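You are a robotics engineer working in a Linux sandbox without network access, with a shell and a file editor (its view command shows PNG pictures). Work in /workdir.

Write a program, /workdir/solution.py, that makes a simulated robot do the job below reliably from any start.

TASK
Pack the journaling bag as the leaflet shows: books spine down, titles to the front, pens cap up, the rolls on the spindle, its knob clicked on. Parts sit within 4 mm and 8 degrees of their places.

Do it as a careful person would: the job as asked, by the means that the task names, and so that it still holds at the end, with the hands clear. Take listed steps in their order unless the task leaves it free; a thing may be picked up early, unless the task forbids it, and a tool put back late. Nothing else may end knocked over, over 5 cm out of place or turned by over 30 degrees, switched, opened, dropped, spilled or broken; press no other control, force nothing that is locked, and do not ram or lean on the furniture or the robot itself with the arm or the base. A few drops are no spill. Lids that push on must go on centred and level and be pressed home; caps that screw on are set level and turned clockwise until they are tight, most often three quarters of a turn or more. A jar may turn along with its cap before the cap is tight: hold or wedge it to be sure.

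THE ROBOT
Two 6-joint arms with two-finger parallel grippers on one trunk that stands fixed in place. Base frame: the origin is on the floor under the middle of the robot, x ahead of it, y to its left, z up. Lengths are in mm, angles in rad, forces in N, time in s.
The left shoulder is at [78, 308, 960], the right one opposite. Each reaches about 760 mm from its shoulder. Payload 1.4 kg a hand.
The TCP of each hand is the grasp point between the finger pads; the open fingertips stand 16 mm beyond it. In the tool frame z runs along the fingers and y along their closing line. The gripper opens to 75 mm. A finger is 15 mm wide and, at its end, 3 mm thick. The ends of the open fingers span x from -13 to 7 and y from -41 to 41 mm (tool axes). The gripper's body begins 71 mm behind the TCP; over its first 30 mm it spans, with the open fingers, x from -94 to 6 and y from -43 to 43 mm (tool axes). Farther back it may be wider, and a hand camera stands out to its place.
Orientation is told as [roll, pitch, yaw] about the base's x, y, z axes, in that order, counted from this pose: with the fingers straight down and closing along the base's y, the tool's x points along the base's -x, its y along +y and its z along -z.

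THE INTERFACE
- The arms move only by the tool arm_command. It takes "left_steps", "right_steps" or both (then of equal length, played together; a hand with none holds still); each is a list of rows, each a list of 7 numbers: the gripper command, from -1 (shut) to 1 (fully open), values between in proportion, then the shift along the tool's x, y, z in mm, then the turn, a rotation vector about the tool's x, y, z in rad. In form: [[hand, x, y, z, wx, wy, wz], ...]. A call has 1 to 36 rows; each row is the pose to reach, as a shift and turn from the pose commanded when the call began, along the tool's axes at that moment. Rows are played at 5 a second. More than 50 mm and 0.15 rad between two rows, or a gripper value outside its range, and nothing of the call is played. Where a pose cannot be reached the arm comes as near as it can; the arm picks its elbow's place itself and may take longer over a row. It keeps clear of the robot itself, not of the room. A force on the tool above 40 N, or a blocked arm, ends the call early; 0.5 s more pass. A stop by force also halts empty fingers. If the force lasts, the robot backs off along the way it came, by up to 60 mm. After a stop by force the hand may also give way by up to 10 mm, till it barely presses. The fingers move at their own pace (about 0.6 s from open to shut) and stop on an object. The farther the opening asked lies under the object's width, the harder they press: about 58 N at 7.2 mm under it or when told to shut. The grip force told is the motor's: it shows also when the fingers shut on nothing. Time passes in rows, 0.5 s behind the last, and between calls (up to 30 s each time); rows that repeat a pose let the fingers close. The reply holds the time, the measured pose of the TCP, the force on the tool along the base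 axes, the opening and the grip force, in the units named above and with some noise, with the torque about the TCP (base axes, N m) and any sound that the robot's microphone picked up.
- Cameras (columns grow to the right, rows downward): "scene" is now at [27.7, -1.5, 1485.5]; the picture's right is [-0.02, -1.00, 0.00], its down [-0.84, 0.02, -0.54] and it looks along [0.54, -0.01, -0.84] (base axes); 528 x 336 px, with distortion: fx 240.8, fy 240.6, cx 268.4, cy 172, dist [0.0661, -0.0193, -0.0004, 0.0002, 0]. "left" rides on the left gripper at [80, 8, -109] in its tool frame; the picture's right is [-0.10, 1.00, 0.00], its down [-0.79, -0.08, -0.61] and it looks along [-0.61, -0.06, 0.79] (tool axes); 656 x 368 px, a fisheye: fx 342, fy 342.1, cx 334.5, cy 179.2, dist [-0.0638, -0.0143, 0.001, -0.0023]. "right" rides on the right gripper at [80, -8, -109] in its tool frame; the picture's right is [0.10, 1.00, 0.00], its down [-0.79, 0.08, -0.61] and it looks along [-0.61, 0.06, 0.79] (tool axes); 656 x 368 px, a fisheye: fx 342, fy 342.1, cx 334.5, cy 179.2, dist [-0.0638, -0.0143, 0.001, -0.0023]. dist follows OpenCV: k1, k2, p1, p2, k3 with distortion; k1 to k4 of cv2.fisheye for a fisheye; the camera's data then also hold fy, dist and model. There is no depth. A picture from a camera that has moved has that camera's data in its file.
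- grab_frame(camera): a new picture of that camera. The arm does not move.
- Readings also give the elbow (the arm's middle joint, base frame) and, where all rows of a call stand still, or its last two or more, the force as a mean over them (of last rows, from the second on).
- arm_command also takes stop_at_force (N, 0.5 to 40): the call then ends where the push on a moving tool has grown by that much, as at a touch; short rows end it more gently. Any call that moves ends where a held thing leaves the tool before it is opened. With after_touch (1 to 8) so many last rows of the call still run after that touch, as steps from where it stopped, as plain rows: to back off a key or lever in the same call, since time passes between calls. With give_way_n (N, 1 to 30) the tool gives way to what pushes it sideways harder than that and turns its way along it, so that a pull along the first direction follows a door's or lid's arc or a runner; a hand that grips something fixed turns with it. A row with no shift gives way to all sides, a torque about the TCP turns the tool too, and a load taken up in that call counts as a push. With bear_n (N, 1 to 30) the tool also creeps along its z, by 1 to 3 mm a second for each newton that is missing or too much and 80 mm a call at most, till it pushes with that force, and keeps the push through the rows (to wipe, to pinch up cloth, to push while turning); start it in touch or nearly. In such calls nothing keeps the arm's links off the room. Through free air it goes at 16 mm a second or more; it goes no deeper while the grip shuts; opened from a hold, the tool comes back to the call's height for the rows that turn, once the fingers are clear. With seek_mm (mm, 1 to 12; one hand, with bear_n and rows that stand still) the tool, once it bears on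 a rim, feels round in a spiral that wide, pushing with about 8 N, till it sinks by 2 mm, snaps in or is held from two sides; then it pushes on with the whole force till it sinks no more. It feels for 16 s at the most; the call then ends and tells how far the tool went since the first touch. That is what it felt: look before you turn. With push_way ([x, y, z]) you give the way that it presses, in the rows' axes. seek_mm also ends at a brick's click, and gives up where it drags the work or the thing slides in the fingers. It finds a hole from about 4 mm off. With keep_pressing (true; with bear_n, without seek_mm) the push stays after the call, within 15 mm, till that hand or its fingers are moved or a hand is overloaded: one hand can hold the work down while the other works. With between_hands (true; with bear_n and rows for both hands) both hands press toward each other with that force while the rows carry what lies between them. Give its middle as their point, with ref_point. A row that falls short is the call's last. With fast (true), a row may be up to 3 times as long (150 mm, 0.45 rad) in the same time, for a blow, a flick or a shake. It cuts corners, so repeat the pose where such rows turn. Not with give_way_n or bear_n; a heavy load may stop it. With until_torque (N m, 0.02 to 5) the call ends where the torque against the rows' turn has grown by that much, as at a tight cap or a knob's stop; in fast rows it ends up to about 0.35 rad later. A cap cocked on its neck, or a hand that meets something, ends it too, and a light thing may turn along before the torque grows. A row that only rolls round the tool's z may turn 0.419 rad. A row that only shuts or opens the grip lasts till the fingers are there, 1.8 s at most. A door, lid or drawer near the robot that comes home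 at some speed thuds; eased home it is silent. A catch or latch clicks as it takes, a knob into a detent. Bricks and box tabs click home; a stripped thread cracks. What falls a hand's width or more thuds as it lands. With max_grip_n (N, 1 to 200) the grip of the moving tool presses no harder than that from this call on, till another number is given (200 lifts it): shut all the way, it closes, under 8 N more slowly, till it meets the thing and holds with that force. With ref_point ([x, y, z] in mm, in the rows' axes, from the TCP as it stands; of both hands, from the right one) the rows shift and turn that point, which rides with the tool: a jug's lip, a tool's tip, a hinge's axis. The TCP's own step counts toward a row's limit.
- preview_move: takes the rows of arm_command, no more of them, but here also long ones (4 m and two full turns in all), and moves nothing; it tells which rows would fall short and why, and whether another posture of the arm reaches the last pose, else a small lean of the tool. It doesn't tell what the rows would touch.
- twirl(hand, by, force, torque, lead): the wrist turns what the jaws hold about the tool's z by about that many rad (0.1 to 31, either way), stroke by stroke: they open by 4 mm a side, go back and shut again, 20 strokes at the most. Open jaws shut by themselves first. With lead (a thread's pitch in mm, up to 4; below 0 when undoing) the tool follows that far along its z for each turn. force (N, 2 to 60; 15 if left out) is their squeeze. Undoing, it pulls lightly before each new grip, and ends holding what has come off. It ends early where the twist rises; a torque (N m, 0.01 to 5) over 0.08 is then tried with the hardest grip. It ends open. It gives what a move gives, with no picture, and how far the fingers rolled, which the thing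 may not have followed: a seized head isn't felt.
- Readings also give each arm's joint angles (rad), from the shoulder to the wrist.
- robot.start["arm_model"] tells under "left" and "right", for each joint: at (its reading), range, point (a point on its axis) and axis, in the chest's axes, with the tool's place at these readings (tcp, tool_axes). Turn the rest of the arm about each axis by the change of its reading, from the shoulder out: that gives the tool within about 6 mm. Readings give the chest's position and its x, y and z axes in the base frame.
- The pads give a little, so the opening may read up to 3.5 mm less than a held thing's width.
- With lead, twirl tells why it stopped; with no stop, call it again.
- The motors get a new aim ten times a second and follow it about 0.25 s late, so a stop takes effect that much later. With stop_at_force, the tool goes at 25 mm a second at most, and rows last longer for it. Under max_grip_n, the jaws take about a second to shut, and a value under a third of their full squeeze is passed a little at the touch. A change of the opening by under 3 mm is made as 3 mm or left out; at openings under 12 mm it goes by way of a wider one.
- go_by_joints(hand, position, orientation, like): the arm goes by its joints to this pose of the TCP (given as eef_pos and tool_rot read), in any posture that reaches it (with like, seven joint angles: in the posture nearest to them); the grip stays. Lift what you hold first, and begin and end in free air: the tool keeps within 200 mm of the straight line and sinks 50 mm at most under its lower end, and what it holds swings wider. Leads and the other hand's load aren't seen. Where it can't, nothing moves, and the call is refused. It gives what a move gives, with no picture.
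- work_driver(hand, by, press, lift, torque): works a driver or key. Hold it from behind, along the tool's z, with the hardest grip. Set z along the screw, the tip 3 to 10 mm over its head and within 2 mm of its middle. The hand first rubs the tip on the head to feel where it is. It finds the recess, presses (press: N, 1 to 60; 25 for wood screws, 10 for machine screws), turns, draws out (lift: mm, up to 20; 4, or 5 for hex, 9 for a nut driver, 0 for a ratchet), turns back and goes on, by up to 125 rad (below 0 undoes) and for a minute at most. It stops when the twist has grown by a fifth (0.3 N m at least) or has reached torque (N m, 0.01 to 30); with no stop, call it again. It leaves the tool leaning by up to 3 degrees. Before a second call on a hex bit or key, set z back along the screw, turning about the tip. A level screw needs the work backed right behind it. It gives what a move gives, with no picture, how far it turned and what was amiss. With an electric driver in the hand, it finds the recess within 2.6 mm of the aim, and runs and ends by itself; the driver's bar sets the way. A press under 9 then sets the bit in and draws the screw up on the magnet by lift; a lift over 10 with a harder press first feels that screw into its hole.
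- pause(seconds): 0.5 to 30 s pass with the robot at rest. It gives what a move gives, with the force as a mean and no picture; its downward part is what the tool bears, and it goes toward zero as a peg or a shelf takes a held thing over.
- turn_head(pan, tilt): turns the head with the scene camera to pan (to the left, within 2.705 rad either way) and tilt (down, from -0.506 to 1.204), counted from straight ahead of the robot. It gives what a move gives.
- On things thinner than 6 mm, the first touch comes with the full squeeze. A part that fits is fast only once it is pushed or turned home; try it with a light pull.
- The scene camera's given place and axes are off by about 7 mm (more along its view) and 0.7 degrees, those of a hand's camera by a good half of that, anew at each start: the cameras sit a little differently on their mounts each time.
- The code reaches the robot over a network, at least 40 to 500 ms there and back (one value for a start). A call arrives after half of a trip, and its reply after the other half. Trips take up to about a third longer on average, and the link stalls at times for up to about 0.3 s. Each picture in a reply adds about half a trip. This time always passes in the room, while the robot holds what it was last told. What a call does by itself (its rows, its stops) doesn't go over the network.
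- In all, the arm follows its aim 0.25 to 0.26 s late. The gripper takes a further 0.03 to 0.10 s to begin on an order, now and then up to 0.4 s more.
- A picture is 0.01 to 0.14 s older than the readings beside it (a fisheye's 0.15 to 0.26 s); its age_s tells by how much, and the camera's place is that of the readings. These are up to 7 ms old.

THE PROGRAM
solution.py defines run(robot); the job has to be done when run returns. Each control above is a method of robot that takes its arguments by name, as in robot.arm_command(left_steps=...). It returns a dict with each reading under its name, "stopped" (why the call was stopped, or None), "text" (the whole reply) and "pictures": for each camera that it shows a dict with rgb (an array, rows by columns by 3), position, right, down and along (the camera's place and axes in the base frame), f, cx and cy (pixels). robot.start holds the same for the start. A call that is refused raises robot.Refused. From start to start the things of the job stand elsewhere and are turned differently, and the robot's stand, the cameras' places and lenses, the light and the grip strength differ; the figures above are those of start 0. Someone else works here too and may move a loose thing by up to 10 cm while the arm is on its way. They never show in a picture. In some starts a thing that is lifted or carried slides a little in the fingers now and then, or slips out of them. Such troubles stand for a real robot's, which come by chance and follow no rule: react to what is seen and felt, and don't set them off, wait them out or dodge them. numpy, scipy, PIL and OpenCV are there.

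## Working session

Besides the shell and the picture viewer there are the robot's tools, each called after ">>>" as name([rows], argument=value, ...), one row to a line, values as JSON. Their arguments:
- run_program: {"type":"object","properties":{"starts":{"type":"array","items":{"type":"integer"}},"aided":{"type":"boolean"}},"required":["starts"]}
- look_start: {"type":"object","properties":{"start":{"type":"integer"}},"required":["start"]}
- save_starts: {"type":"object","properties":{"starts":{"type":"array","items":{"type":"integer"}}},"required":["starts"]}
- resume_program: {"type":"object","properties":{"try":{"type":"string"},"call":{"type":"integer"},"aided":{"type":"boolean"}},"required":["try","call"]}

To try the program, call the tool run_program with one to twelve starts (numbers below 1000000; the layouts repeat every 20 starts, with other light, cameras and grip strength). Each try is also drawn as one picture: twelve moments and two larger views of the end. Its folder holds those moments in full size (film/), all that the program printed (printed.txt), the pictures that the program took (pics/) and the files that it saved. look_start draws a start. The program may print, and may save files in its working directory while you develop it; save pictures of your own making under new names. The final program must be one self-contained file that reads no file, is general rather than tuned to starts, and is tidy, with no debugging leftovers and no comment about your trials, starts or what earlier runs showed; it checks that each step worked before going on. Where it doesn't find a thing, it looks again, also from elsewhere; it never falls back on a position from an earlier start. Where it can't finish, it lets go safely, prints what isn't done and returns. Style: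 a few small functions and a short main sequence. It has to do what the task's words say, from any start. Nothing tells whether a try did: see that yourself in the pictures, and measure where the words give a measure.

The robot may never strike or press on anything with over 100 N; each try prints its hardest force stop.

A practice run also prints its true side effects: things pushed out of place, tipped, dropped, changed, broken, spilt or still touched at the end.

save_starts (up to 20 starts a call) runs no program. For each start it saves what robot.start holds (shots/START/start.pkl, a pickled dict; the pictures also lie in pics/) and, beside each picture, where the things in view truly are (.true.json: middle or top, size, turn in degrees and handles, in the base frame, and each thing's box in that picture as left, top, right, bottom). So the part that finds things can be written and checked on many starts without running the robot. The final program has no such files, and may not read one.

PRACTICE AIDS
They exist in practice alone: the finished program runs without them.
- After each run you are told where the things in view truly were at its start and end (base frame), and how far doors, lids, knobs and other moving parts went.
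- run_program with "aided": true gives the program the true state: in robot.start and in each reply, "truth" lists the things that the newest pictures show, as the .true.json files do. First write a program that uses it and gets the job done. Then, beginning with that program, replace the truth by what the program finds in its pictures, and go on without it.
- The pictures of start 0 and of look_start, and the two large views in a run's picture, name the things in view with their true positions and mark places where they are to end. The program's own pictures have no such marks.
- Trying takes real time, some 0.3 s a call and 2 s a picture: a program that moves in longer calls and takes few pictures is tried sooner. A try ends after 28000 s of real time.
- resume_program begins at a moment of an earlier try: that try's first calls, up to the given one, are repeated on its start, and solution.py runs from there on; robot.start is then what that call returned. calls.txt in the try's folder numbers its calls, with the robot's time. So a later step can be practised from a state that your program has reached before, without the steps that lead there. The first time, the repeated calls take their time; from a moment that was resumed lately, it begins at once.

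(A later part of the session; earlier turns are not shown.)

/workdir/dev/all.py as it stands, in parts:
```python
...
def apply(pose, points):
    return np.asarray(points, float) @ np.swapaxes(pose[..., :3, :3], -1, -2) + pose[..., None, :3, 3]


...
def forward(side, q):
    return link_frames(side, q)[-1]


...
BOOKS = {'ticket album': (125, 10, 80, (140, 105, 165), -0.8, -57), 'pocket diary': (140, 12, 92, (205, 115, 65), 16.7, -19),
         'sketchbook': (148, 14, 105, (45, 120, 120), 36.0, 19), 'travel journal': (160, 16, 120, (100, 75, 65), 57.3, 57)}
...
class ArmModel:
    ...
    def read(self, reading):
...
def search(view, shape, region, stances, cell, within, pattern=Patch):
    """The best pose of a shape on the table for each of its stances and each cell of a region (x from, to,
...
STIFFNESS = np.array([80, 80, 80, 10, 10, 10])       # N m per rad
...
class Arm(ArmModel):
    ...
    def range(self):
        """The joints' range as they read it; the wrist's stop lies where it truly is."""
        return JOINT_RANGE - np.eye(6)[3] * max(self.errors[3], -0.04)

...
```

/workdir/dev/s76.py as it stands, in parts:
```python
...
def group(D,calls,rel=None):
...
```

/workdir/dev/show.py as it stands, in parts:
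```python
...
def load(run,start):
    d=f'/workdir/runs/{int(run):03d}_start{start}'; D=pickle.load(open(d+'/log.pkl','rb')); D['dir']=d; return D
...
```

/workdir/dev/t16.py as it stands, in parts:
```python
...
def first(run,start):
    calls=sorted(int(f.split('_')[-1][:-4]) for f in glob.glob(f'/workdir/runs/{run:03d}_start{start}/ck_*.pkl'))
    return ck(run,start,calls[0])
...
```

View /workdir/v/a.png

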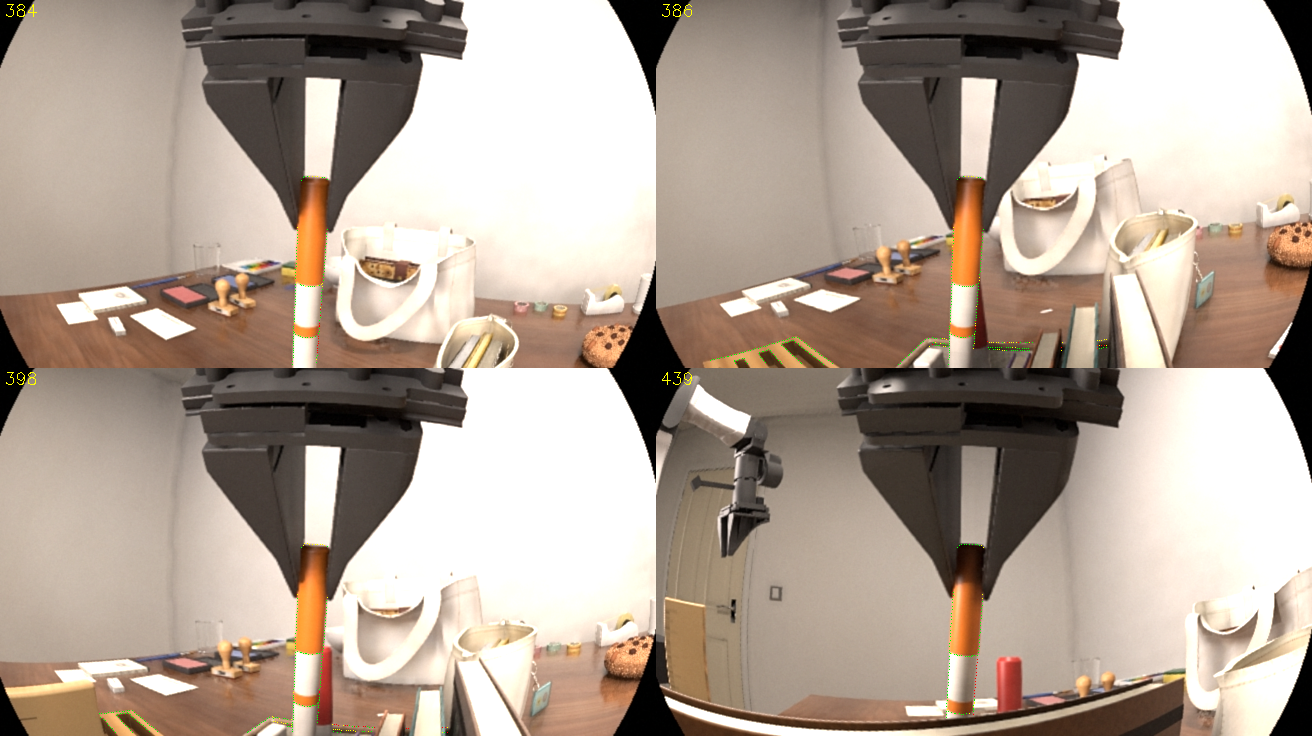

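```bash
cd /workdir && python - <<'EOF'
import glob,re,collections
tot=collections.Counter(); first=collections.Counter(); out=[]
for d in sorted(glob.glob('runs/02[1234]_start*')):
    fails=0; zs=[]; last=''
    for line in open(d+'/notes.txt'):
        if 'taken' in line: fails=0; zs=[]
        if 'push' in line: last=re.search(r'xyz (\[.*?\])',line).group(1)
        m=re.search(r'ENTER (.*) (True|False)',line)
        if m:
            n=m.group(1); n='pen' if 'pen' in n else 'roll' if n.endswith('roll') else n
            if n=='knob': continue
            if not fails: tot[n]+=1; first[n]+=m.group(2)=='False'
            if m.group(2)=='False': fails+=1; zs.append(last.strip('[]').split()[-1])
        m=re.search(r'SINK (.*) (True|False) xyz (\[.*?\]) deg (\[.*?\])',line)
        if m and (fails or m.group(2)=='False'): print(d[-11:],m.group(1),fails,m.group(2),m.group(3),m.group(4),' '.join(zs))
print({k:(first[k],tot[k]) for k in tot})
EOF
```

```text
022_start73 pocket diary 0 False [  6.1   2.2 -12.4] [ 1.8 -1.2  0.3] 
022_start73 sketchbook 0 False [ -0.1   2.7 -13. ] [ 2.5 -0.   0.4] 
022_start73 sketchbook 1 False [  8.    3.1 -15.4] [ 2.3 -1.5  0.4] -3.6
022_start73 sketchbook 1 False [ 10.4   1.5 -20.7] [ 1.8 -1.5  0.4] -3.6
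022_start73 sketchbook 3 True [  0.5  -2.4 -14.2] [-0.6  0.1  0.1] -3.6 9.8 7.5
022_start73 sketchbook 0 False [  4.1   3.5 -10.8] [ 2.  -1.3  0.7] 
022_start74 eraser 2 True [  0.7  -1.6 -24.3] [-0.4  0.1 -0. ] -4. -4.7
022_start75 pocket diary 0 False [-4.7  1.6 -9.7] [ 1.3  1.8 -0.1] 
022_start75 pocket diary 0 False [ -7.    1.1 -10.7] [ 1.1  2.2 -0.3] 
022_start79 pocket diary 0 False [  8.3   2.2 -17.8] [ 1.6 -1.   0.1] 
022_start79 pocket diary 0 False [  7.1   1.5 -18.8] [ 1.1 -1.4  0.5] 
022_start79 pocket diary 1 True [ 11.2   1.9 -23.1] [ 0.4 -2.3 -0.1] 9.2
023_start84 eraser 1 True [  0.5  -1.7 -23.6] [-0.3  0.3  0.1] -4.
023_start86 travel journal 3 True [ -0.6  -2.4 -28.2] [-0.5  0.  -0.1] -1.6 -1.9 -2.1
023_start86 ruler 1 True [  0.9   1.1 -45.4] [0.3 0.  0. ] -1.2
024_start91 ticket album 1 True [  1.3   1.1 -41.7] [ 0.5 -0.2 -0.1] -3.
024_start91 pocket diary 1 True [  1.    0.8 -24.7] [-0.2 -0.6 -0.1] -3.
024_start92 travel journal 1 True [  1.   -0.6 -25.5] [-0.3 -0.  -0.2] -4.5
024_start93 travel journal 1 True [  1.3   1.8 -20.4] [ 0.3 -0.   0.2] -3.
024_start95 pocket diary 3 True [ -3.3  -1.3 -28.6] [-0.3  0.5  0.6] -2.6 -5.2 -4.9
024_start95 sketchbook 1 True [ -1.2  -0.3 -29.5] [0.2 0.2 0.2] -5.7
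024_start95 orange pen 7 True [ -3.1  -4.1 -46.4] [-0.2  0.8 -0.6] -2.9 -3.3 -2.8 -2.5 -3. -3.4 -3.3
024_start96 correction roller 5 True [  5.3  -1.4 -21.2] [ 0.1 -1.4  0. ] -2.5 -2.8 -2.2 -2.4 -2.6
024_start98 black roll 1 True [  1.7   3.4 -14.5] [ 0.8 -0.9  0.4] -20.8
024_start99 ticket album 1 True [  5.    0.3 -40.7] [ 0.6 -0.4 -0.5] -0.2
024_start99 eraser 15 True [ -0.3  19.1 -19.4] [ 3.3 -0.6 -0.2] -7.1 -7.6 -7.9 -7.8 -8.2 -7.5 -8. -8.6 -8.4 -8.2 -8.3 -8.6 -8. -7.5 -7.6
{'ticket album': (2, 30), 'pocket diary': (3, 39), 'sketchbook': (2, 33), 'travel journal': (3, 30), 'roll': (1, 91), 'eraser': (3, 30), 'correction roller': (1, 28), 'peg stamp': (0, 28), 'ink pad': (0, 27), 'paste stick': (0, 27), 'ruler': (1, 29), 'pen': (1, 130)}
```

```bash
cd /workdir && cat dev/s73.py | head -20; for s in 91 92 93 95 99; do grep -B5 -E "ENTER (ticket|pocket|sketch|travel).*False" runs/024_start$s/notes.txt | grep -v -E "slide|^--" | cut -c1-140 | sed "s/^/$s /"; done
```

```text
from show import *
import re
np.set_printoptions(precision=1,linewidth=220)
for run in sys.argv[1:]:
  for d in sorted(glob.glob(f'/workdir/runs/{int(run):03d}_*')):
    D=pickle.load(open(d+'/log.pkl','rb')); notes=open(d+'/notes.txt').read().split('\n')
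    res=[l for l in notes if 'ENTER' in l or 'SINK' in l]
    sinks={}
    for a,b in zip(res,res[1:]+['']):
        if 'ENTER' in a: sinks[len(sinks)]=('True' in a, 'SINK' in b and 'True' in b)
    k=0
    for e in D.get('entries',[]):
        if 'ok' not in e: continue
        s=sinks.get(k); k+=1
        if e['name'] in BOOKS and e['carrier']=='bag':
            st=np.array(e['steps']); good=s[1] and (len(st)<4 or True)
            print(d[-2:],e['call'],e['name'][:3],'OK ' if good else 'BAD',np.degrees(e['lean']),e['landing'],'|',' '.join(f"({x[0]:.1f},{x[1]:.1f},{x[2]:.1f};{np.degrees(x[4]):.1f};{x[8]:.0f})" for x in st),e['P'][2:5])
91 [59]   look l bag:0.63/2687/0.8 ticket:0.45/1274/3.0 ink pa:0.59/183/0.4
91 [59]    hover [-5.   2.1] [ 5.2 -8. ] xyz [-6.7  2.  11.4] deg [ 7.4  5.2 -0.2] F [ 1.2 -1.  -0.4]
91 [60]    push [-5.   2.1 -2.   1.   0.   0.   0. ] xyz [-4.3  4.3  3.1] deg [8.3 4.7 0.2] F [ 2.3 -1.8  3.2]
91 [61]    push [ 0.   0.  -2.   1.   1.9 -1.9  0. ] xyz [ 20.3 -12.1   0.5] deg [ 6.4  1.7 -0.5] F [-1.   1.1 -0.6]
91 [62]    push [ 0.  0. -9.  0.  0.  0. -4.] xyz [17.8 -9.3 -3. ] deg [-0.1 -2.1 -1. ] F [-4.1 -1.8  6. ]
91 [62] ENTER ticket album False
91 [83]   look l bag:0.54/2155/1.0 pocket:0.45/1652/2.0 ink pa:0.60/148/0.3
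91 [83]    hover [ 5.  -1.3] [-5.2  3.6] xyz [ 6.8 -1.1 11.9] deg [-3.6 -4.7 -0.2] F [ 2.3 -1.2 -0.2]
91 [84]    push [ 5.  -1.3 -2.   1.   0.   0.   0. ] xyz [ 4.7 -0.  -0. ] deg [-3.1 -5.5 -0.1] F [ 2.2 -1.6 -1.2]
91 [85]    push [ 0.   0.  -2.   1.  -1.9  1.9  0. ] xyz [-12.2  18.9   4.7] deg [-0.4 -3.9  0.6] F [-0.4 -1.1 -1.3]
91 [86]    push [ 0.  0. -9.  0.  0.  0. -4.] xyz [-10.6  12.9  -3. ] deg [1.3 0.1 1.5] F [0.9 2.1 7.4]
91 [86] ENTER pocket diary False
92 [115]   look l bag:0.61/1367/1.1 travel:0.40/1505/2.0 peg st:0.51/112/0.3
92 [115]    hover [ 5.  -1.3] [-5.2  3.6] xyz [ 2.7  3.7 13.2] deg [-2.8 -4.5  0.1] F [-1.3  0.  -2.2]
92 [116]    push [ 5.  -1.3 -2.   1.   0.   0.   0. ] xyz [ 4.6 -0.1 -0.3] deg [-3.6 -5.1 -0. ] F [ 2.3 -2.1  1.9]
92 [117]    push [ 0.   0.  -2.   1.  -1.9  1.9  0. ] xyz [0.1 5.7 3. ] deg [-2.4 -5.4  0.7] F [-3.2 -2.2 -3.3]
92 [118]    push [ 0.  0. -9.  0.  0.  0. -4.] xyz [-0.1  3.2 -4.5] deg [-0.  -1.4  0.6] F [-0.6  2.8  7.2]
92 [118] ENTER travel journal False
93 [118]   look l bag:0.59/1597/0.6 rack:0.54/385/0.3 travel:0.57/1186/1.4 peg st:0.51/185/0.7
93 [118]    hover [ 5.  -0.8] [-5.2  1.6] xyz [ 5.3 -1.5  8.1] deg [-1.5 -5.1 -0.3] F [-0.3 -0.6 -1.9]
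93 [119]    push [ 5.  -0.8 -2.   1.   0.   0.   0. ] xyz [ 4.2  0.  -5. ] deg [-1.5 -5.1 -0.1] F [ 4.7 -1.1 -1.9]
93 [120]    push [ 0.   0.  -2.   1.  -1.9  1.9  0. ] xyz [-3.7  8.1  5.4] deg [ 0.1 -4.7  0.3] F [ 0.6 -2.  -0.5]
93 [121]    push [ 0.  0. -9.  0.  0.  0. -4.] xyz [-4.7  5.6 -3. ] deg [1.5 0.1 0.4] F [1.1 0.8 2.7]
93 [121] ENTER travel journal False
95 [91]   look l bag:0.59/1933/0.5 rack:0.60/507/0.3 block:0.51/182/0.4 pocket:0.44/910/2.1 teal r:0.36>0.47/93/4.8 peg st:0.57/277/0.4
95 [91]    hover [-5.  -1.7] [5.2 5.6] xyz [-1.2 -3.   7.4] deg [-5.7  4.  -0.5] F [ 1.6 -0.8 -0.5]
95 [92]    push [-5.  -1.7 -2.   1.   0.   0.   0. ] xyz [-5.1 -1.6  4.9] deg [-5.4  5.4 -0.1] F [ 4.9 -3.9 -0.3]
95 [93]    push [ 0.   0.  -2.   1.   1.9  1.9  0. ] xyz [15.3 26.5  9.4] deg [-1.5  4.  -1.5] F [ 0.2 -0.5 -1.2]
95 [94]    push [ 0.  0. -9.  0.  0.  0. -4.] xyz [12.9 14.  -2.6] deg [ 1.4 -0.8 -1.5] F [ 1.4 -2.9  5.8]
95 [94] ENTER pocket diary False
95 [97]   look l bag:0.59/1760/0.8 rack:0.60/462/0.2 block:0.53/157/0.3 pocket:0.45/902/2.4 teal r:0.34>0.46/100/4.4 peg st:0.61/240/0.2
95 [97]    hover [-5.  -1.7] [5.2 5.6] xyz [-8.3 -2.3 20.3] deg [-5.2  6.   0.3] F [-2.8  1.4 -2.2]
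95 [98]    push [-5.  -1.7 -2.   1.   0.   0.   0. ] xyz [-3.8 -1.1 -0.4] deg [-5.8  5.2  0. ] F [ 2.5 -1.5  0.1]
95 [99]    push [ 0.   0.  -2.   1.   1.9  1.9  0. ] xyz [16.  24.5  4.7] deg [-2.1  3.7 -1.7] F [ 3.  -2.6  0.1]
95 [100]    push [ 0.  0. -9.  0.  0.  0. -4.] xyz [13.6 16.1 -5.2] deg [ 2.2 -1.2 -1.4] F [-4.1 -0.4 -0.2]
95 [100] ENTER pocket diary False
95 [103]   look l bag:0.63/1856/0.7 rack:0.63/503/0.3 block:0.51/180/0.7 pocket:0.44/912/0.6 teal r:0.37>0.49/88/4.3 peg st:0.56/278/0.2
95 [103]    hover [-5.  -1.7] [5.2 5.6] xyz [-5.1 -5.5  7.5] deg [-6.   4.2  0.1] F [ 1.8 -1.  -0.1]
95 [104]    push [-5.  -1.7 -2.   1.   0.   0.   0. ] xyz [-3.7 -1.5  2.3] deg [-5.5  5.2 -0.2] F [ 3.6 -2.8 -1.1]
95 [105]    push [ 0.   0.  -2.   1.   1.9  1.9  0. ] xyz [13.4 27.9  9.2] deg [-1.4  4.3 -1.7] F [ 4.3 -4.9  0.1]
95 [106]    push [ 0.  0. -9.  0.  0.  0. -4.] xyz [14.5 15.9 -4.9] deg [ 1.8 -1.1 -1.4] F [ 0.9 -4.8  4.8]
95 [106] ENTER pocket diary False
95 [128]   look l bag:0.56/1427/1.4 rack:0.71/557/0.6 block:0.51/177/0.6 sketch:0.42/970/1.4 teal r:0.37>0.46/134/3.7 peg st:0.62/247/0.2
95 [128]    hover [-5.  -1.7] [5.2 5.6] xyz [-1.1 -3.6  6.2] deg [-4.5  5.9 -0.3] F [ 1.  -1.6 -1.6]
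95 [129]    push [-5.  -1.7 -2.   1.   0.   0.   0. ] xyz [-4.9 -0.2  2.5] deg [-4.2  6.7 -0.1] F [-1.6  2.2 -1.7]
95 [130]    push [ 0.   0.  -2.   1.   1.9  1.9  0. ] xyz [13.5 25.8  4.4] deg [-0.6  5.2 -1.5] F [-1.   0.4 -1.3]
95 [131]    push [ 0.  0. -9.  0.  0.  0. -4.] xyz [14.8 18.2 -5.7] deg [ 2.8 -1.5 -0.9] F [-4.3  1.5  1.3]
95 [131] ENTER sketchbook False
99 [62]   look l bag:0.61/2521/1.2 ticket:0.57/1005/2.5 correc:0.54/213/0.1
99 [62]    hover [5.  2.1] [-5.2 -8. ] xyz [ 2.8  1.  10.1] deg [ 7.2 -5.2  0.7] F [ 2.2 -1.3 -0.6]
99 [63]    push [ 5.   2.1 -2.   1.   0.   0.   0. ] xyz [ 4.9  3.6 -0. ] deg [ 8.5 -5.4 -0.1] F [0.  0.1 0.1]
99 [64]    push [ 0.   0.  -2.   1.  -1.9 -1.9  0. ] xyz [ -5.1 -12.2  -3.7] deg [ 6.3 -3.8  0.3] F [ 2.8 -3.8  3.1]
99 [65]    push [ 0.  0. -9.  0.  0.  0. -4.] xyz [ -8.5 -16.7  -0.2] deg [-2.8  0.7  0.4] F [-1.2  1.2  8.6]
99 [65] ENTER ticket album False
```

```bash
cd /workdir/dev && export OMP_NUM_THREADS=1 OPENBLAS_NUM_THREADS=1 && cat > s86.py <<'EOF'
from show import *
np.set_printoptions(precision=1,linewidth=220)
rows=[]
for d in sorted(glob.glob(f'/workdir/runs/02[34]_*')):
    D=pickle.load(open(d+'/log.pkl','rb'))
    for e in D.get('entries',[]):
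        if 'ok' not in e or e['name'] not in BOOKS or e['carrier']!='bag' or len(e['steps'])<4: continue
        st=np.array(e['steps']); q=e['joints']; sp=apply(forward(e['side'],q+1e-3*np.eye(7,6,-1)),[e['local'][:3,3]])[:,0]; J=((sp[1:]-sp[:1])@e['mouth'][:3,:3]).T
        C=J@np.diag(1/STIFFNESS)@J.T*1000; way=-np.sign(e['landing'])/2**.5; F=np.r_[2.7*way,0]; u=C@F
        rows.append((u[2],d[-2:],e['name'][:3],e['ok'],u,u[2]/C[2,2],st[1,:3],st[2,:3],st[3,:3],np.degrees(e['lean'])))
for r in sorted(rows,key=lambda r:r[0]): print(r[1],r[2],'ok ' if r[3] else 'BAD',r[4],'%.1f N'%r[5],*r[6:])
EOF
python s86.py
```

```text
87 ske ok  [-14.8 -25.2 -15.1] -1.9 N [4.9 2.6 5.2] [-0.4 -3.7 -1.9] [ -4.1   2.3 -16.2] [-5.2 -3.6]
95 ske ok  [ 23.2 -26.8 -14.8] -2.4 N [-4.4  1.4 -1.3] [ 1.3 -2.1 -4.9] [  1.5  -0.4 -22.7] [ 5.2 -3.6]
87 poc ok  [-14.7 -23.6 -14.5] -1.9 N [6.8 0.2 1.2] [ 0.4 -4.4 -8.1] [ -4.3   0.6 -31.8] [-5.2 -3.6]
80 tra ok  [ -7.8 -20.7 -14.4] -1.5 N [ 5.2  1.2 -1.8] [-0.1 -3.2 -9.6] [ -4.2  -1.7 -26. ] [-5.2 -1.6]
95 tic ok  [ 21.3 -21.8 -14. ] -2.4 N [-5.   1.2 -1.2] [ 1.  -2.6 -4.4] [  0.2  -1.4 -20. ] [ 5.2 -8. ]
98 ske ok  [-18.3 -25.4 -13.8] -2.2 N [ 3.  2. -1.] [ 0.9 -3.  -4.6] [ -2.1   1.  -26.1] [-5.2 -3.6]
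95 poc ok  [ 21.8 -25.4 -13.7] -2.3 N [-5.4  0.3 -1. ] [-0.7 -3.9 -4.6] [ -1.6  -1.1 -21.8] [ 5.2 -1.6]
94 ske ok  [-21.2 -27.7 -13.2] -2.3 N [5.2 2.6 3.7] [ 2.  -4.7 -1.7] [  0.6  -0.6 -30.2] [-5.2 -3.6]
86 ske ok  [-24.  -26.8 -12.7] -2.5 N [2.2 1.9 1. ] [-0.3 -4.3 -3.3] [  1.7  -1.1 -20.1] [-5.2 -3.6]
84 ske ok  [-23.4 -27.1 -12.3] -2.4 N [ 3.9  0.5 -3.3] [ 0.3 -3.4 -4.7] [  0.9   1.2 -21.9] [-5.2 -3.6]
81 ske ok  [-10.8 -16.1 -12.2] -1.4 N [ 4.3  0.3 -1. ] [-2.4 -3.7 -6.8] [ -5.9  -0.4 -30.9] [-5.2 -1.6]
88 tra ok  [ 18.6 -26.5 -12. ] -2.4 N [-5.5  2.1 -1.2] [ 3.2 -2.7 -9.1] [  3.   -0.9 -20. ] [ 5.2 -3.6]
80 poc ok  [ 16.3 -22.9 -11.8] -2.2 N [-4.4  1.5 -2.3] [ 3.2 -2.2 -7.5] [  2.6  -0.6 -20.8] [ 5.2 -3.6]
81 poc ok  [-14.9 -21.6 -11.7] -1.8 N [ 3.9  0.5 -1.9] [-0.3 -3.6 -6.5] [ -3.1  -0.8 -20.7] [-5.2 -1.6]
93 tra ok  [-13.7 -19.  -11.7] -1.7 N [4.3 0.9 1.3] [ 0.8 -2.  -6.5] [ -2.1   0.8 -18.8] [-5.2 -1.6]
80 ske ok  [ 16.2 -23.  -11.5] -1.9 N [-4.7  0.5 -3.5] [ 3.4 -3.4 -8.3] [  3.7  -0.1 -28. ] [ 5.2 -1.6]
81 tra ok  [-11.2 -15.3 -11.4] -1.4 N [ 5.4  0.6 -6.2] [ 1.9 -2.8 -6.3] [ -2.1   0.7 -26.2] [-5.2 -3.6]
86 tic ok  [-22.3 -21.7 -11.3] -2.5 N [ 2.5  1.  -2.1] [-2.1 -4.4 -4.9] [ -0.1  -3.1 -20.9] [-5.2 -8. ]
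90 ske ok  [ 19.7 -26.8 -11. ] -2.4 N [-5.5  1.1 -2.5] [ 3.1 -3.7 -8.3] [  3.   -1.5 -23.6] [ 5.2 -3.6]
97 tra ok  [-24.7 -29.5 -11. ] -2.5 N [ 6.5  0.6 -1.4] [ 0.  -4.7 -5.2] [  1.2  -1.9 -20.6] [-5.2 -1.6]
90 tra ok  [ 18.5 -27.3 -10.9] -2.2 N [-5.8  0.8 -1.7] [ 3.3 -3.6 -6.7] [  3.1  -1.  -18.9] [ 5.2 -1.6]
93 ske ok  [-19.2 -25.8 -10.7] -2.1 N [4.5 1.3 0. ] [-2.5 -3.7 -8.3] [ -2.   -0.8 -21.6] [-5.2 -1.6]
84 tic ok  [-22.2 -22.5 -10.7] -2.4 N [ 4.1  1.3 -2.8] [-2.  -3.3 -4.6] [ -0.9  -1.3 -23.8] [-5.2 -8. ]
93 poc ok  [-20.  -25.1 -10.6] -2.2 N [4.1 1.9 0.6] [-1.2 -2.9 -4.9] [ -1.   -0.7 -21.1] [-5.2 -3.6]
99 tra ok  [-15.1 -20.7 -10.4] -1.9 N [5.5 2.7 4.3] [-4.5 -4.9 -1.9] [ -4.5  -2.4 -21.8] [-5.2 -1.6]
94 tic ok  [-21.4 -22.9 -10.4] -2.3 N [ 2.8  0.8 -2.4] [-1.6 -3.4 -4.1] [  0.9  -1.5 -22.7] [-5.2 -8. ]
94 poc ok  [-21.2 -25.5  -9.9] -2.1 N [ 2.8 -0.8 -4.2] [-0.6 -4.5 -5.9] [ -1.4  -0.7 -24.5] [-5.2 -1.6]
91 tic ok  [-22.8 -22.4  -9.7] -2.5 N [4.6 3.  0.7] [-1.1 -2.5 -5.1] [  2.   -1.6 -21.2] [-5.2 -8. ]
82 tra ok  [-23.1 -29.4  -9.6] -2.3 N [ 4.4 -0.3 -1.3] [-0.4 -4.4 -3.7] [ -0.2  -0.1 -21.4] [-5.2 -1.6]
99 ske ok  [-19.6 -25.8  -8.8] -2.1 N [3.8 1.8 4.6] [-2.4 -3.9  3.3] [ -4.8  -4.9 -22.8] [-5.2 -1.6]
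82 ske ok  [-23.8 -28.3  -8.7] -2.3 N [4.2 1.4 0.4] [ 0.7 -3.  -3.9] [  1.5   0.5 -21.2] [-5.2 -3.6]
97 tic ok  [-22.2 -21.8  -8.6] -2.3 N [ 4.9 -0.  -1.7] [-0.1 -5.2 -7. ] [  1.5  -6.1 -22.6] [-5.2 -8. ]
82 tic ok  [-22.1 -23.6  -8.1] -2.3 N [3.5 2.8 0.3] [-2.8 -2.  -4.5] [  1.   -1.3 -19.8] [-5.2 -8. ]
85 tic ok  [-23.4 -22.8  -7.8] -2.4 N [ 5.   1.5 -1.3] [-1.3 -2.8 -3.6] [  1.9  -1.2 -20.4] [-5.2 -8. ]
99 tic BAD [-21.2 -25.   -6.4] -1.8 N [ 4.9  3.6 -0. ] [ -5.1 -12.2  -3.7] [ -8.5 -16.7  -0.2] [-5.2 -8. ]
92 tra ok  [-25.4 -29.5  -6.1] -2.0 N [ 4.   0.  -3.3] [-1.4 -4.5 -5.8] [  1.   -2.2 -20.3] [-5.2 -1.6]
83 ske ok  [-25.9 -27.   -5.8] -1.8 N [5.5 2.  2.2] [-0.7 -2.5 -2.5] [  0.8  -0.3 -20.9] [-5.2 -3.6]
88 tic ok  [-14.5 -17.6  -5.5] -1.5 N [ 6.3  1.1 -2.5] [-4.9 -3.4 -3.7] [ -0.7  -1.9 -18.2] [-5.2 -8. ]
99 tic ok  [ 15.1 -17.2  -5.4] -1.5 N [-4.8  1.  -3.9] [ 7.2 -2.6 -5.2] [  5.6  -2.  -20. ] [ 5.2 -8. ]
82 poc ok  [-22.9 -25.6  -5.3] -1.6 N [4.6 0.8 1.2] [-0.  -3.8 -2.8] [  0.4  -0.2 -21.4] [-5.2 -1.6]
98 tra ok  [-18.   23.7  -4.8] -0.6 N [ 2.4 -1.3 -6.6] [-4.1  3.2  1.5] [ -5.5  -1.3 -31. ] [-5.2  1.6]
89 tic ok  [-22.  -23.3  -4.8] -1.6 N [ 4.2  1.9 -2.1] [ 0.4 -3.1 -4.3] [  4.2  -1.6 -19.5] [-5.2 -8. ]
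90 tic ok  [-15.1 -18.3  -4.7] -1.3 N [ 5.   0.7 -4. ] [-2.4 -2.3 -4.3] [  0.9  -2.6 -20.8] [-5.2 -8. ]
83 tic ok  [ 15.  -13.3  -4.4] -1.5 N [-5.3  1.9  0.9] [ 7.5 -2.  -2.9] [  2.8  -1.7 -20.2] [ 5.2 -8. ]
88 ske ok  [-19.  -25.   -4.4] -1.0 N [5.6 2.1 0.2] [-6.  -3.1 -2.1] [ -0.4  -0.9 -18.6] [-5.2 -3.6]
95 poc BAD [18.1 22.6 -4. ] -0.7 N [-3.8 -1.1 -0.4] [16.  24.5  4.7] [13.6 16.1 -5.2] [5.2 5.6]
95 poc BAD [18.2 22.4 -4. ] -0.8 N [-3.7 -1.5  2.3] [13.4 27.9  9.2] [14.5 15.9 -4.9] [5.2 5.6]
95 ske BAD [19.3 24.5 -3.9] -0.7 N [-4.9 -0.2  2.5] [13.5 25.8  4.4] [14.8 18.2 -5.7] [5.2 5.6]
92 tic ok  [ 14.4 -13.1  -3.9] -1.5 N [-5.   3.3  3.8] [ 4.  -2.7 -2.9] [ -1.   -1.5 -19.1] [ 5.2 -8. ]
80 tic ok  [-16.7 -20.6  -3.9] -0.8 N [ 4.6  1.3 -2.2] [-3.9 -1.5 -2.9] [  2.3  -0.1 -18.6] [-5.2 -8. ]
95 poc BAD [18.2 22.4 -3.8] -0.7 N [-5.1 -1.6  4.9] [15.3 26.5  9.4] [12.9 14.  -2.6] [5.2 5.6]
87 tic ok  [14.  21.  -3.8] -1.0 N [-3.3 -1.1  4. ] [ 4.6  4.9 -0.9] [  4.8  -0.4 -18.6] [5.2 8. ]
93 tic ok  [ 16.6 -17.9  -3.7] -0.9 N [-4.9  0.8 -2.1] [ 3.4 -1.5 -3.8] [ -1.2  -0.9 -28.1] [ 5.2 -8. ]
99 poc ok  [ 17.7 -22.1  -3.6] -1.0 N [-4.3  2.8  1.5] [ 9.6 -4.  -3.9] [  5.6  -1.2 -18.3] [ 5.2 -3.6]
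93 tra BAD [-17.4  22.2  -3.6] -0.5 N [ 4.2  0.  -5. ] [-3.7  8.1  5.4] [-4.7  5.6 -3. ] [-5.2  1.6]
94 tra ok  [-17.5  27.8  -3.1] -0.5 N [ 5.3 -0.  -5. ] [-2.3  3.5  1.4] [ -2.5  -1.  -26.7] [-5.2  3.6]
89 ske ok  [-23.9 -27.6  -3.1] -1.0 N [ 5.7 -0.8 -2.8] [-1.8 -3.4 -4.2] [  1.3  -1.4 -23.1] [-5.2 -1.6]
84 poc ok  [-16.9  21.3  -2.9] -0.7 N [ 4.6 -0.1 -4.4] [-1.4  5.2 -0.1] [ -0.5  -0.1 -24.7] [-5.2  5.6]
91 tic BAD [ 17.2 -15.4  -2.7] -0.8 N [-4.3  4.3  3.1] [ 20.3 -12.1   0.5] [17.8 -9.3 -3. ] [ 5.2 -8. ]
87 tra ok  [-14.   27.8  -2.7] -0.3 N [6.3 0.  6.1] [-3.2  4.   0.1] [ -4.3  -0.9 -28.1] [-5.2  3.6]
84 tra ok  [-18.6  25.6  -2.6] -0.5 N [ 4.  -0.8 -3.9] [-3.9  3.9 -0.4] [ -2.7  -0.9 -19.5] [-5.2  1.6]
91 tra ok  [-18.6  25.   -2.4] -0.5 N [ 5.2 -0.1 -3.6] [-3.1  3.8 -0.9] [ -2.5  -1.1 -23.8] [-5.2  3.6]
91 ske ok  [-18.   22.5  -2.4] -0.6 N [ 5.2 -0.5 -2.7] [-2.   5.1  4.2] [ -1.6  -0.3 -23.2] [-5.2  5.6]
81 tic ok  [ 17.3 -20.8  -2.3] -0.5 N [-2.8  3.3  4.9] [ 3.8 -4.4  1.6] [ -0.8  -3.1 -25.3] [ 5.2 -8. ]
98 poc ok  [-17.   23.6  -2.2] -0.4 N [ 1.9 -0.1 -5.2] [-1.1  3.7  0. ] [ -1.2  -0.1 -26.2] [-5.2  1.6]
85 ske ok  [-17.6  21.7  -2.1] -0.6 N [ 5.3 -1.2 -3.6] [-2.5  3.8 -2.4] [ -1.3  -0.3 -17.8] [-5.2  5.6]
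86 poc ok  [-17.2  21.2  -2.1] -0.5 N [  3.3  -2.7 -10.8] [-2.9  3.4  2. ] [ -1.6  -1.6 -25.4] [-5.2  8. ]
98 tic ok  [ 17.4 -18.9  -2. ] -0.5 N [-5.3  1.9 -0.1] [ 7.2 -3.1  1.7] [  2.3  -1.7 -22.5] [ 5.2 -8. ]
86 tra ok  [-19.8  26.1  -1.9] -0.4 N [ 3.  -2.5 -6. ] [-5.   1.7  3.7] [ -3.6  -1.6 -26.2] [-5.2  3.6]
86 tra BAD [-19.8  26.1  -1.8] -0.3 N [ 4.  -2.2 -6. ] [-5.4  5.6  7. ] [-5.5  3.3 -2.1] [-5.2  3.6]
86 tra BAD [-19.9  26.   -1.7] -0.3 N [ 3.9 -0.3 -2.7] [-5.4  6.1  7.8] [-5.1  4.2 -1.6] [-5.2  3.6]
95 tra ok  [16.4 26.  -1.6] -0.2 N [-2.9 -1.1 -3.8] [ 3.1  3.6 -4.8] [  3.1  -2.1 -22.8] [5.2 3.6]
86 tra BAD [-19.9  26.   -1.5] -0.3 N [ 2.3 -5.9  6.5] [-5.3  4.6  6.1] [-4.7  3.3 -1.9] [-5.2  3.6]
91 poc BAD [-17.6  19.8  -1.1] -0.3 N [ 4.7 -0.  -0. ] [-12.2  18.9   4.7] [-10.6  12.9  -3. ] [-5.2  3.6]
91 poc ok  [-17.4  19.7  -1.1] -0.3 N [ 5.3 -0.  -1.8] [-2.3  5.   4.2] [ -1.2   0.7 -19. ] [-5.2  3.6]
85 poc ok  [-16.8  18.8  -1. ] -0.3 N [ 4.8 -2.1 -1.8] [-0.6  4.2  0.7] [  0.7  -0.1 -16.6] [-5.2  5.6]
85 tra ok  [-19.   23.2  -0.9] -0.2 N [ 3.3 -0.7 -2.5] [-2.9  3.8 -0.7] [ -1.8  -0.4 -25. ] [-5.2  1.6]
90 poc ok  [16.7 23.3 -0.7] -0.2 N [-6.2 -0.3 -2. ] [4.9 4.3 0.1] [  2.6  -0.1 -21.2] [5.2 3.6]
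92 poc ok  [-15.7  18.2  -0.3] -0.1 N [ 5.6 -3.  -2.1] [0.4 4.1 0.2] [  1.9  -0.5 -19. ] [-5.2  8. ]
96 poc ok  [-16.2  17.7  -0.2] -0.1 N [ 4.8 -0.6 -1.9] [ 1.4  4.8 -2. ] [  3.    0.5 -18.5] [-5.2  8. ]
96 tra ok  [-18.6  22.   -0.1] -0.0 N [ 5.6  1.2 -1.1] [ 0.8  4.4 -2.1] [  2.3  -0.2 -21.4] [-5.2  3.6]
92 ske ok  [-16.7  19.9  -0. ] -0.0 N [ 4.2 -1.6 -3.6] [-1.7  3.6  1.5] [ -0.   -2.1 -20.2] [-5.2  5.6]
92 tra BAD [-18.3  22.9   0. ] 0.0 N [ 4.6 -0.1 -0.3] [0.1 5.7 3. ] [-0.1  3.2 -4.5] [-5.2  3.6]
96 tic ok  [-14.7  15.5   0.1] 0.0 N [ 4.5 -0.8 -3.3] [-0.4  5.3 -1.6] [  2.    1.5 -17.2] [-5.2  8. ]
83 poc ok  [-16.6  18.4   0.3] 0.1 N [ 4.9  0.1 -2.4] [1.4 5.5 1.7] [  2.6   1.  -16.4] [-5.2  5.6]
89 tra ok  [-18.4  25.2   0.5] 0.1 N [4.8 0.9 2.1] [-2.   5.   1.6] [  0.4  -0.2 -20. ] [-5.2  1.6]
83 tra ok  [-19.   22.7   0.5] 0.1 N [ 4.2  0.4 -0.8] [-0.   4.6  2.3] [  1.2  -0.2 -19. ] [-5.2  1.6]
96 ske ok  [-17.8  19.4   0.6] 0.2 N [ 5.  -0.1 -2.2] [-0.8  4.7 -0.7] [  1.2   0.7 -19.5] [-5.2  3.6]
88 poc ok  [17.1 23.6  0.8] 0.2 N [-2.8 -0.5 -6.9] [ 0.7  3.4 -1. ] [ -1.3  -1.7 -21.2] [5.2 3.6]
89 poc ok  [-15.6  19.3   1.6] 0.6 N [ 5.9 -0.1 -1.4] [0.6 5.1 0.1] [  2.7   0.6 -16.5] [-5.2  3.6]
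97 ske ok  [-18.6  22.3   2.3] 0.7 N [ 4.8 -1.4 -4.3] [-0.4  2.1 -2.9] [  1.7  -2.  -19.4] [-5.2  3.6]
97 poc ok  [-16.5  18.9   2.5] 0.8 N [ 6.9 -0.2 -0.5] [-1.8  3.3  1.2] [  1.1  -1.5 -19.5] [-5.2  3.6]
```

```bash
cd /workdir/dev && export OMP_NUM_THREADS=1 OPENBLAS_NUM_THREADS=1 && rm -f ../v/a.png && python show.py 024 94 2 1 409 411 414 422 && cat > s87.py <<'EOF'
from show import *
import re
np.set_printoptions(precision=0)
for d in sorted(glob.glob('/workdir/runs/0[12]*_start*')):
    try: L=pickle.load(open(d+'/log.pkl','rb'))['log']; notes=open(d+'/notes.txt').read()
    except Exception: continue
    for m in re.finditer(r'\[(\d+)\] MISHAP the (.*) has slipped out',notes):
        c=int(m.group(1)); print(d[-11:],m.group(2),[l[:110] for l in notes[:m.start()].split('\n') if 'PLAN' in l or 'taken' in l][-2:])
        g=max(k for k in range(c) if L[k] and 'max_grip_n' in L[k][1]); h='left' if 'left_steps' in L[g][1] else 'right'; p0=np.array(L[g][2][h+'_eef_pos']); t0=L[g][2]['time_s']
        for k in range(g,c):
            n,kw,r=L[k][:3]
            if n=='arm_command': print('    ',k+1,len(kw.get(h+'_steps',[])),'t %.1f'%(r['time_s']-t0),np.array(r[h+'_eef_pos'])-p0,r[h+'_gripper_width'],r[h+'_finger_force'],r.get('heard'),(r['stopped'] or '')[:20])
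EOF
python s87.py
```

```text
019_start56 knob ['[187] PLAN knob left 1.0 w17 [ 1.  -1.8 24.5] [-0.1  0.2 -1. ] bag [85. 32.]', '[194] taken 16.5 [ 1.2  0.1  4.1 -0.   1.4 -0.1]']
     192 3 t 0.0 [0. 0. 0.] 16.5 58.2 None 
     193 5 t 1.6 [ 1.  0. 16.] 16.5 57.7 None 
     195 34 t 3.9 [ 49. -18.  36.] 0.0 40.3 None stopped in row 4 (le
023_start87 travel journal ['[102] taken 13.5 [-0.5 -0.2  1.7  0.2  0.1 -0.3]', '[115] PLAN travel journal left 5.9 w16 [ -7.4   0.  109.1] [ 0.9 -0.  -0.4] bag [-45.   57.3]']
     126 3 t 0.0 [0. 0. 0.] 15.6 58.0 None 
     127 7 t 2.7 [-4.  2. 39.] 0.0 44.7 None stopped in row 7 (le
023_start88 knob ['[332] PLAN knob right 1.6 w17 [-2.  -3.5 23.7] [ 0.3  0.4 -0.9] bag [85. 32.]', '[346] taken 15.2 [-7.7 -0.  -3.  -0.  -0.2 -0.1]']
     344 3 t 0.0 [0. 0. 0.] 15.2 59.0 None 
     345 5 t 1.8 [ 3.  3. 21.] 15.2 58.9 None 
     347 22 t 7.9 [ 102. -405.  116.] 15.2 58.9 None 
     349 5 t 11.0 [  94. -411.  112.] 15.2 59.3 None 
     350 16 t 15.1 [  87. -416.   95.] 15.2 59.1 None 
     352 21 t 20.9 [  90. -418.   79.] 15.2 59.1 None 
     353 21 t 26.1 [  95. -411.   81.] 15.2 59.3 None 
     354 23 t 31.5 [ 104. -409.   76.] 15.2 59.3 None 
     355 14 t 35.1 [ 101. -410.   93.] 15.2 59.3 None 
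     356 13 t 38.9 [  95. -399.   92.] 15.2 59.5 None 
     358 20 t 44.5 [  92. -398.   77.] 15.2 59.2 None 
     359 21 t 49.7 [  96. -406.   78.] 15.2 59.2 None 
     360 22 t 54.9 [ 102. -408.   76.] 15.2 58.7 None 
     361 14 t 58.5 [ 101. -408.   93.] 15.2 58.5 None 
     362 13 t 62.3 [ 109. -404.   88.] 15.2 58.9 None 
     364 17 t 67.1 [ 109. -402.   73.] 15.2 59.2 None 
     365 20 t 72.0 [ 105. -407.   73.] 15.2 59.1 None 
     366 22 t 77.3 [ 100. -408.   77.] 15.2 58.5 None 
     367 14 t 80.9 [ 101. -408.   95.] 15.2 59.2 None 
     368 14 t 84.8 [ 110. -403.   88.] 15.2 58.8 None 
     370 17 t 89.8 [ 108. -402.   74.] 15.2 58.7 None 
     371 20 t 94.6 [ 104. -408.   73.] 15.2 58.8 None 
     372 22 t 99.8 [  99. -408.   77.] 15.2 59.1 None 
     373 15 t 103.6 [  99. -408.   95.] 15.2 58.7 None 
     374 13 t 107.3 [ 106. -418.   89.] 15.2 59.0 None 
     376 33 t 115.6 [ 103. -421.   78.] 15.2 58.8 None 
     377 20 t 120.4 [ 101. -413.   78.] 15.2 59.0 None 
     378 22 t 125.8 [  98. -409.   79.] 15.2 59.5 None 
     379 16 t 129.8 [  98. -411.   97.] 14.8 58.4 None 
     380 13 t 133.6 [ 104. -418.   92.] 14.8 59.1 None 
     382 21 t 139.6 [ 105. -421.   88.] 14.8 59.2 None 
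     383 20 t 144.4 [ 101. -422.   79.] 14.8 59.1 None 
     384 19 t 149.1 [  99. -415.   79.] 14.4 58.9 None 
     385 22 t 154.3 [  96. -410.   81.] 14.4 59.0 None 
     386 18 t 156.0 [  96. -408.   65.] 0.0 43.1 None stopped in row 5 (ri
023_start89 teal roll ['[129] PLAN teal roll left 1.5 w41 [-2.1  0.  18.4] [ 0.3 -0.  -1. ] bag [85. 32.]', '[136] taken 40.1 [-0.   0.   1.5 -0.  -0.2 -0.1]']
     134 3 t 0.0 [0. 0. 0.] 40.1 16.3 None 
     135 5 t 1.7 [ 2.  1. 17.] 40.1 16.2 None 
     137 25 t 5.0 [  54. -183.   86.] 25.4 0.1 None stopped in row 8 (le
024_start94 ink pad ['[407] PLAN ink pad right 6.4 w35 [ 1.6  2.1 52.6] [-0.1 -0.3 -1. ] bag [ 85.8 -53.8]', '[414] taken 36.1 [ 0.9 -1.3  3.5 -8.2  1.6  2. ]']
     412 3 t 0.0 [0. 0. 0.] 36.3 50.8 None 
     413 5 t 1.8 [ 1. -1. 19.] 36.1 50.8 None 
     415 15 t 5.3 [-18.  15. 172.] 0.0 36.8 None stopped in row 7 (ri
024_start99 travel journal ['[114] PLAN travel journal left 3.1 w16 [ -3.1  -0.  113.4] [ 0.4 -0.  -0.9] bag [-45.   57.3]', '[121] taken 15.7 [ 1.2  0.1 -0.9 -0.   0.5  0.2]']
     119 3 t 0.0 [0. 0. 0.] 15.7 53.0 None 
     120 7 t 2.0 [-1.  1. 32.] 15.7 53.0 None 
     122 14 t 3.1 [ 1.  1. 39.] 0.0 40.4 None stopped in row 1 (le
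```

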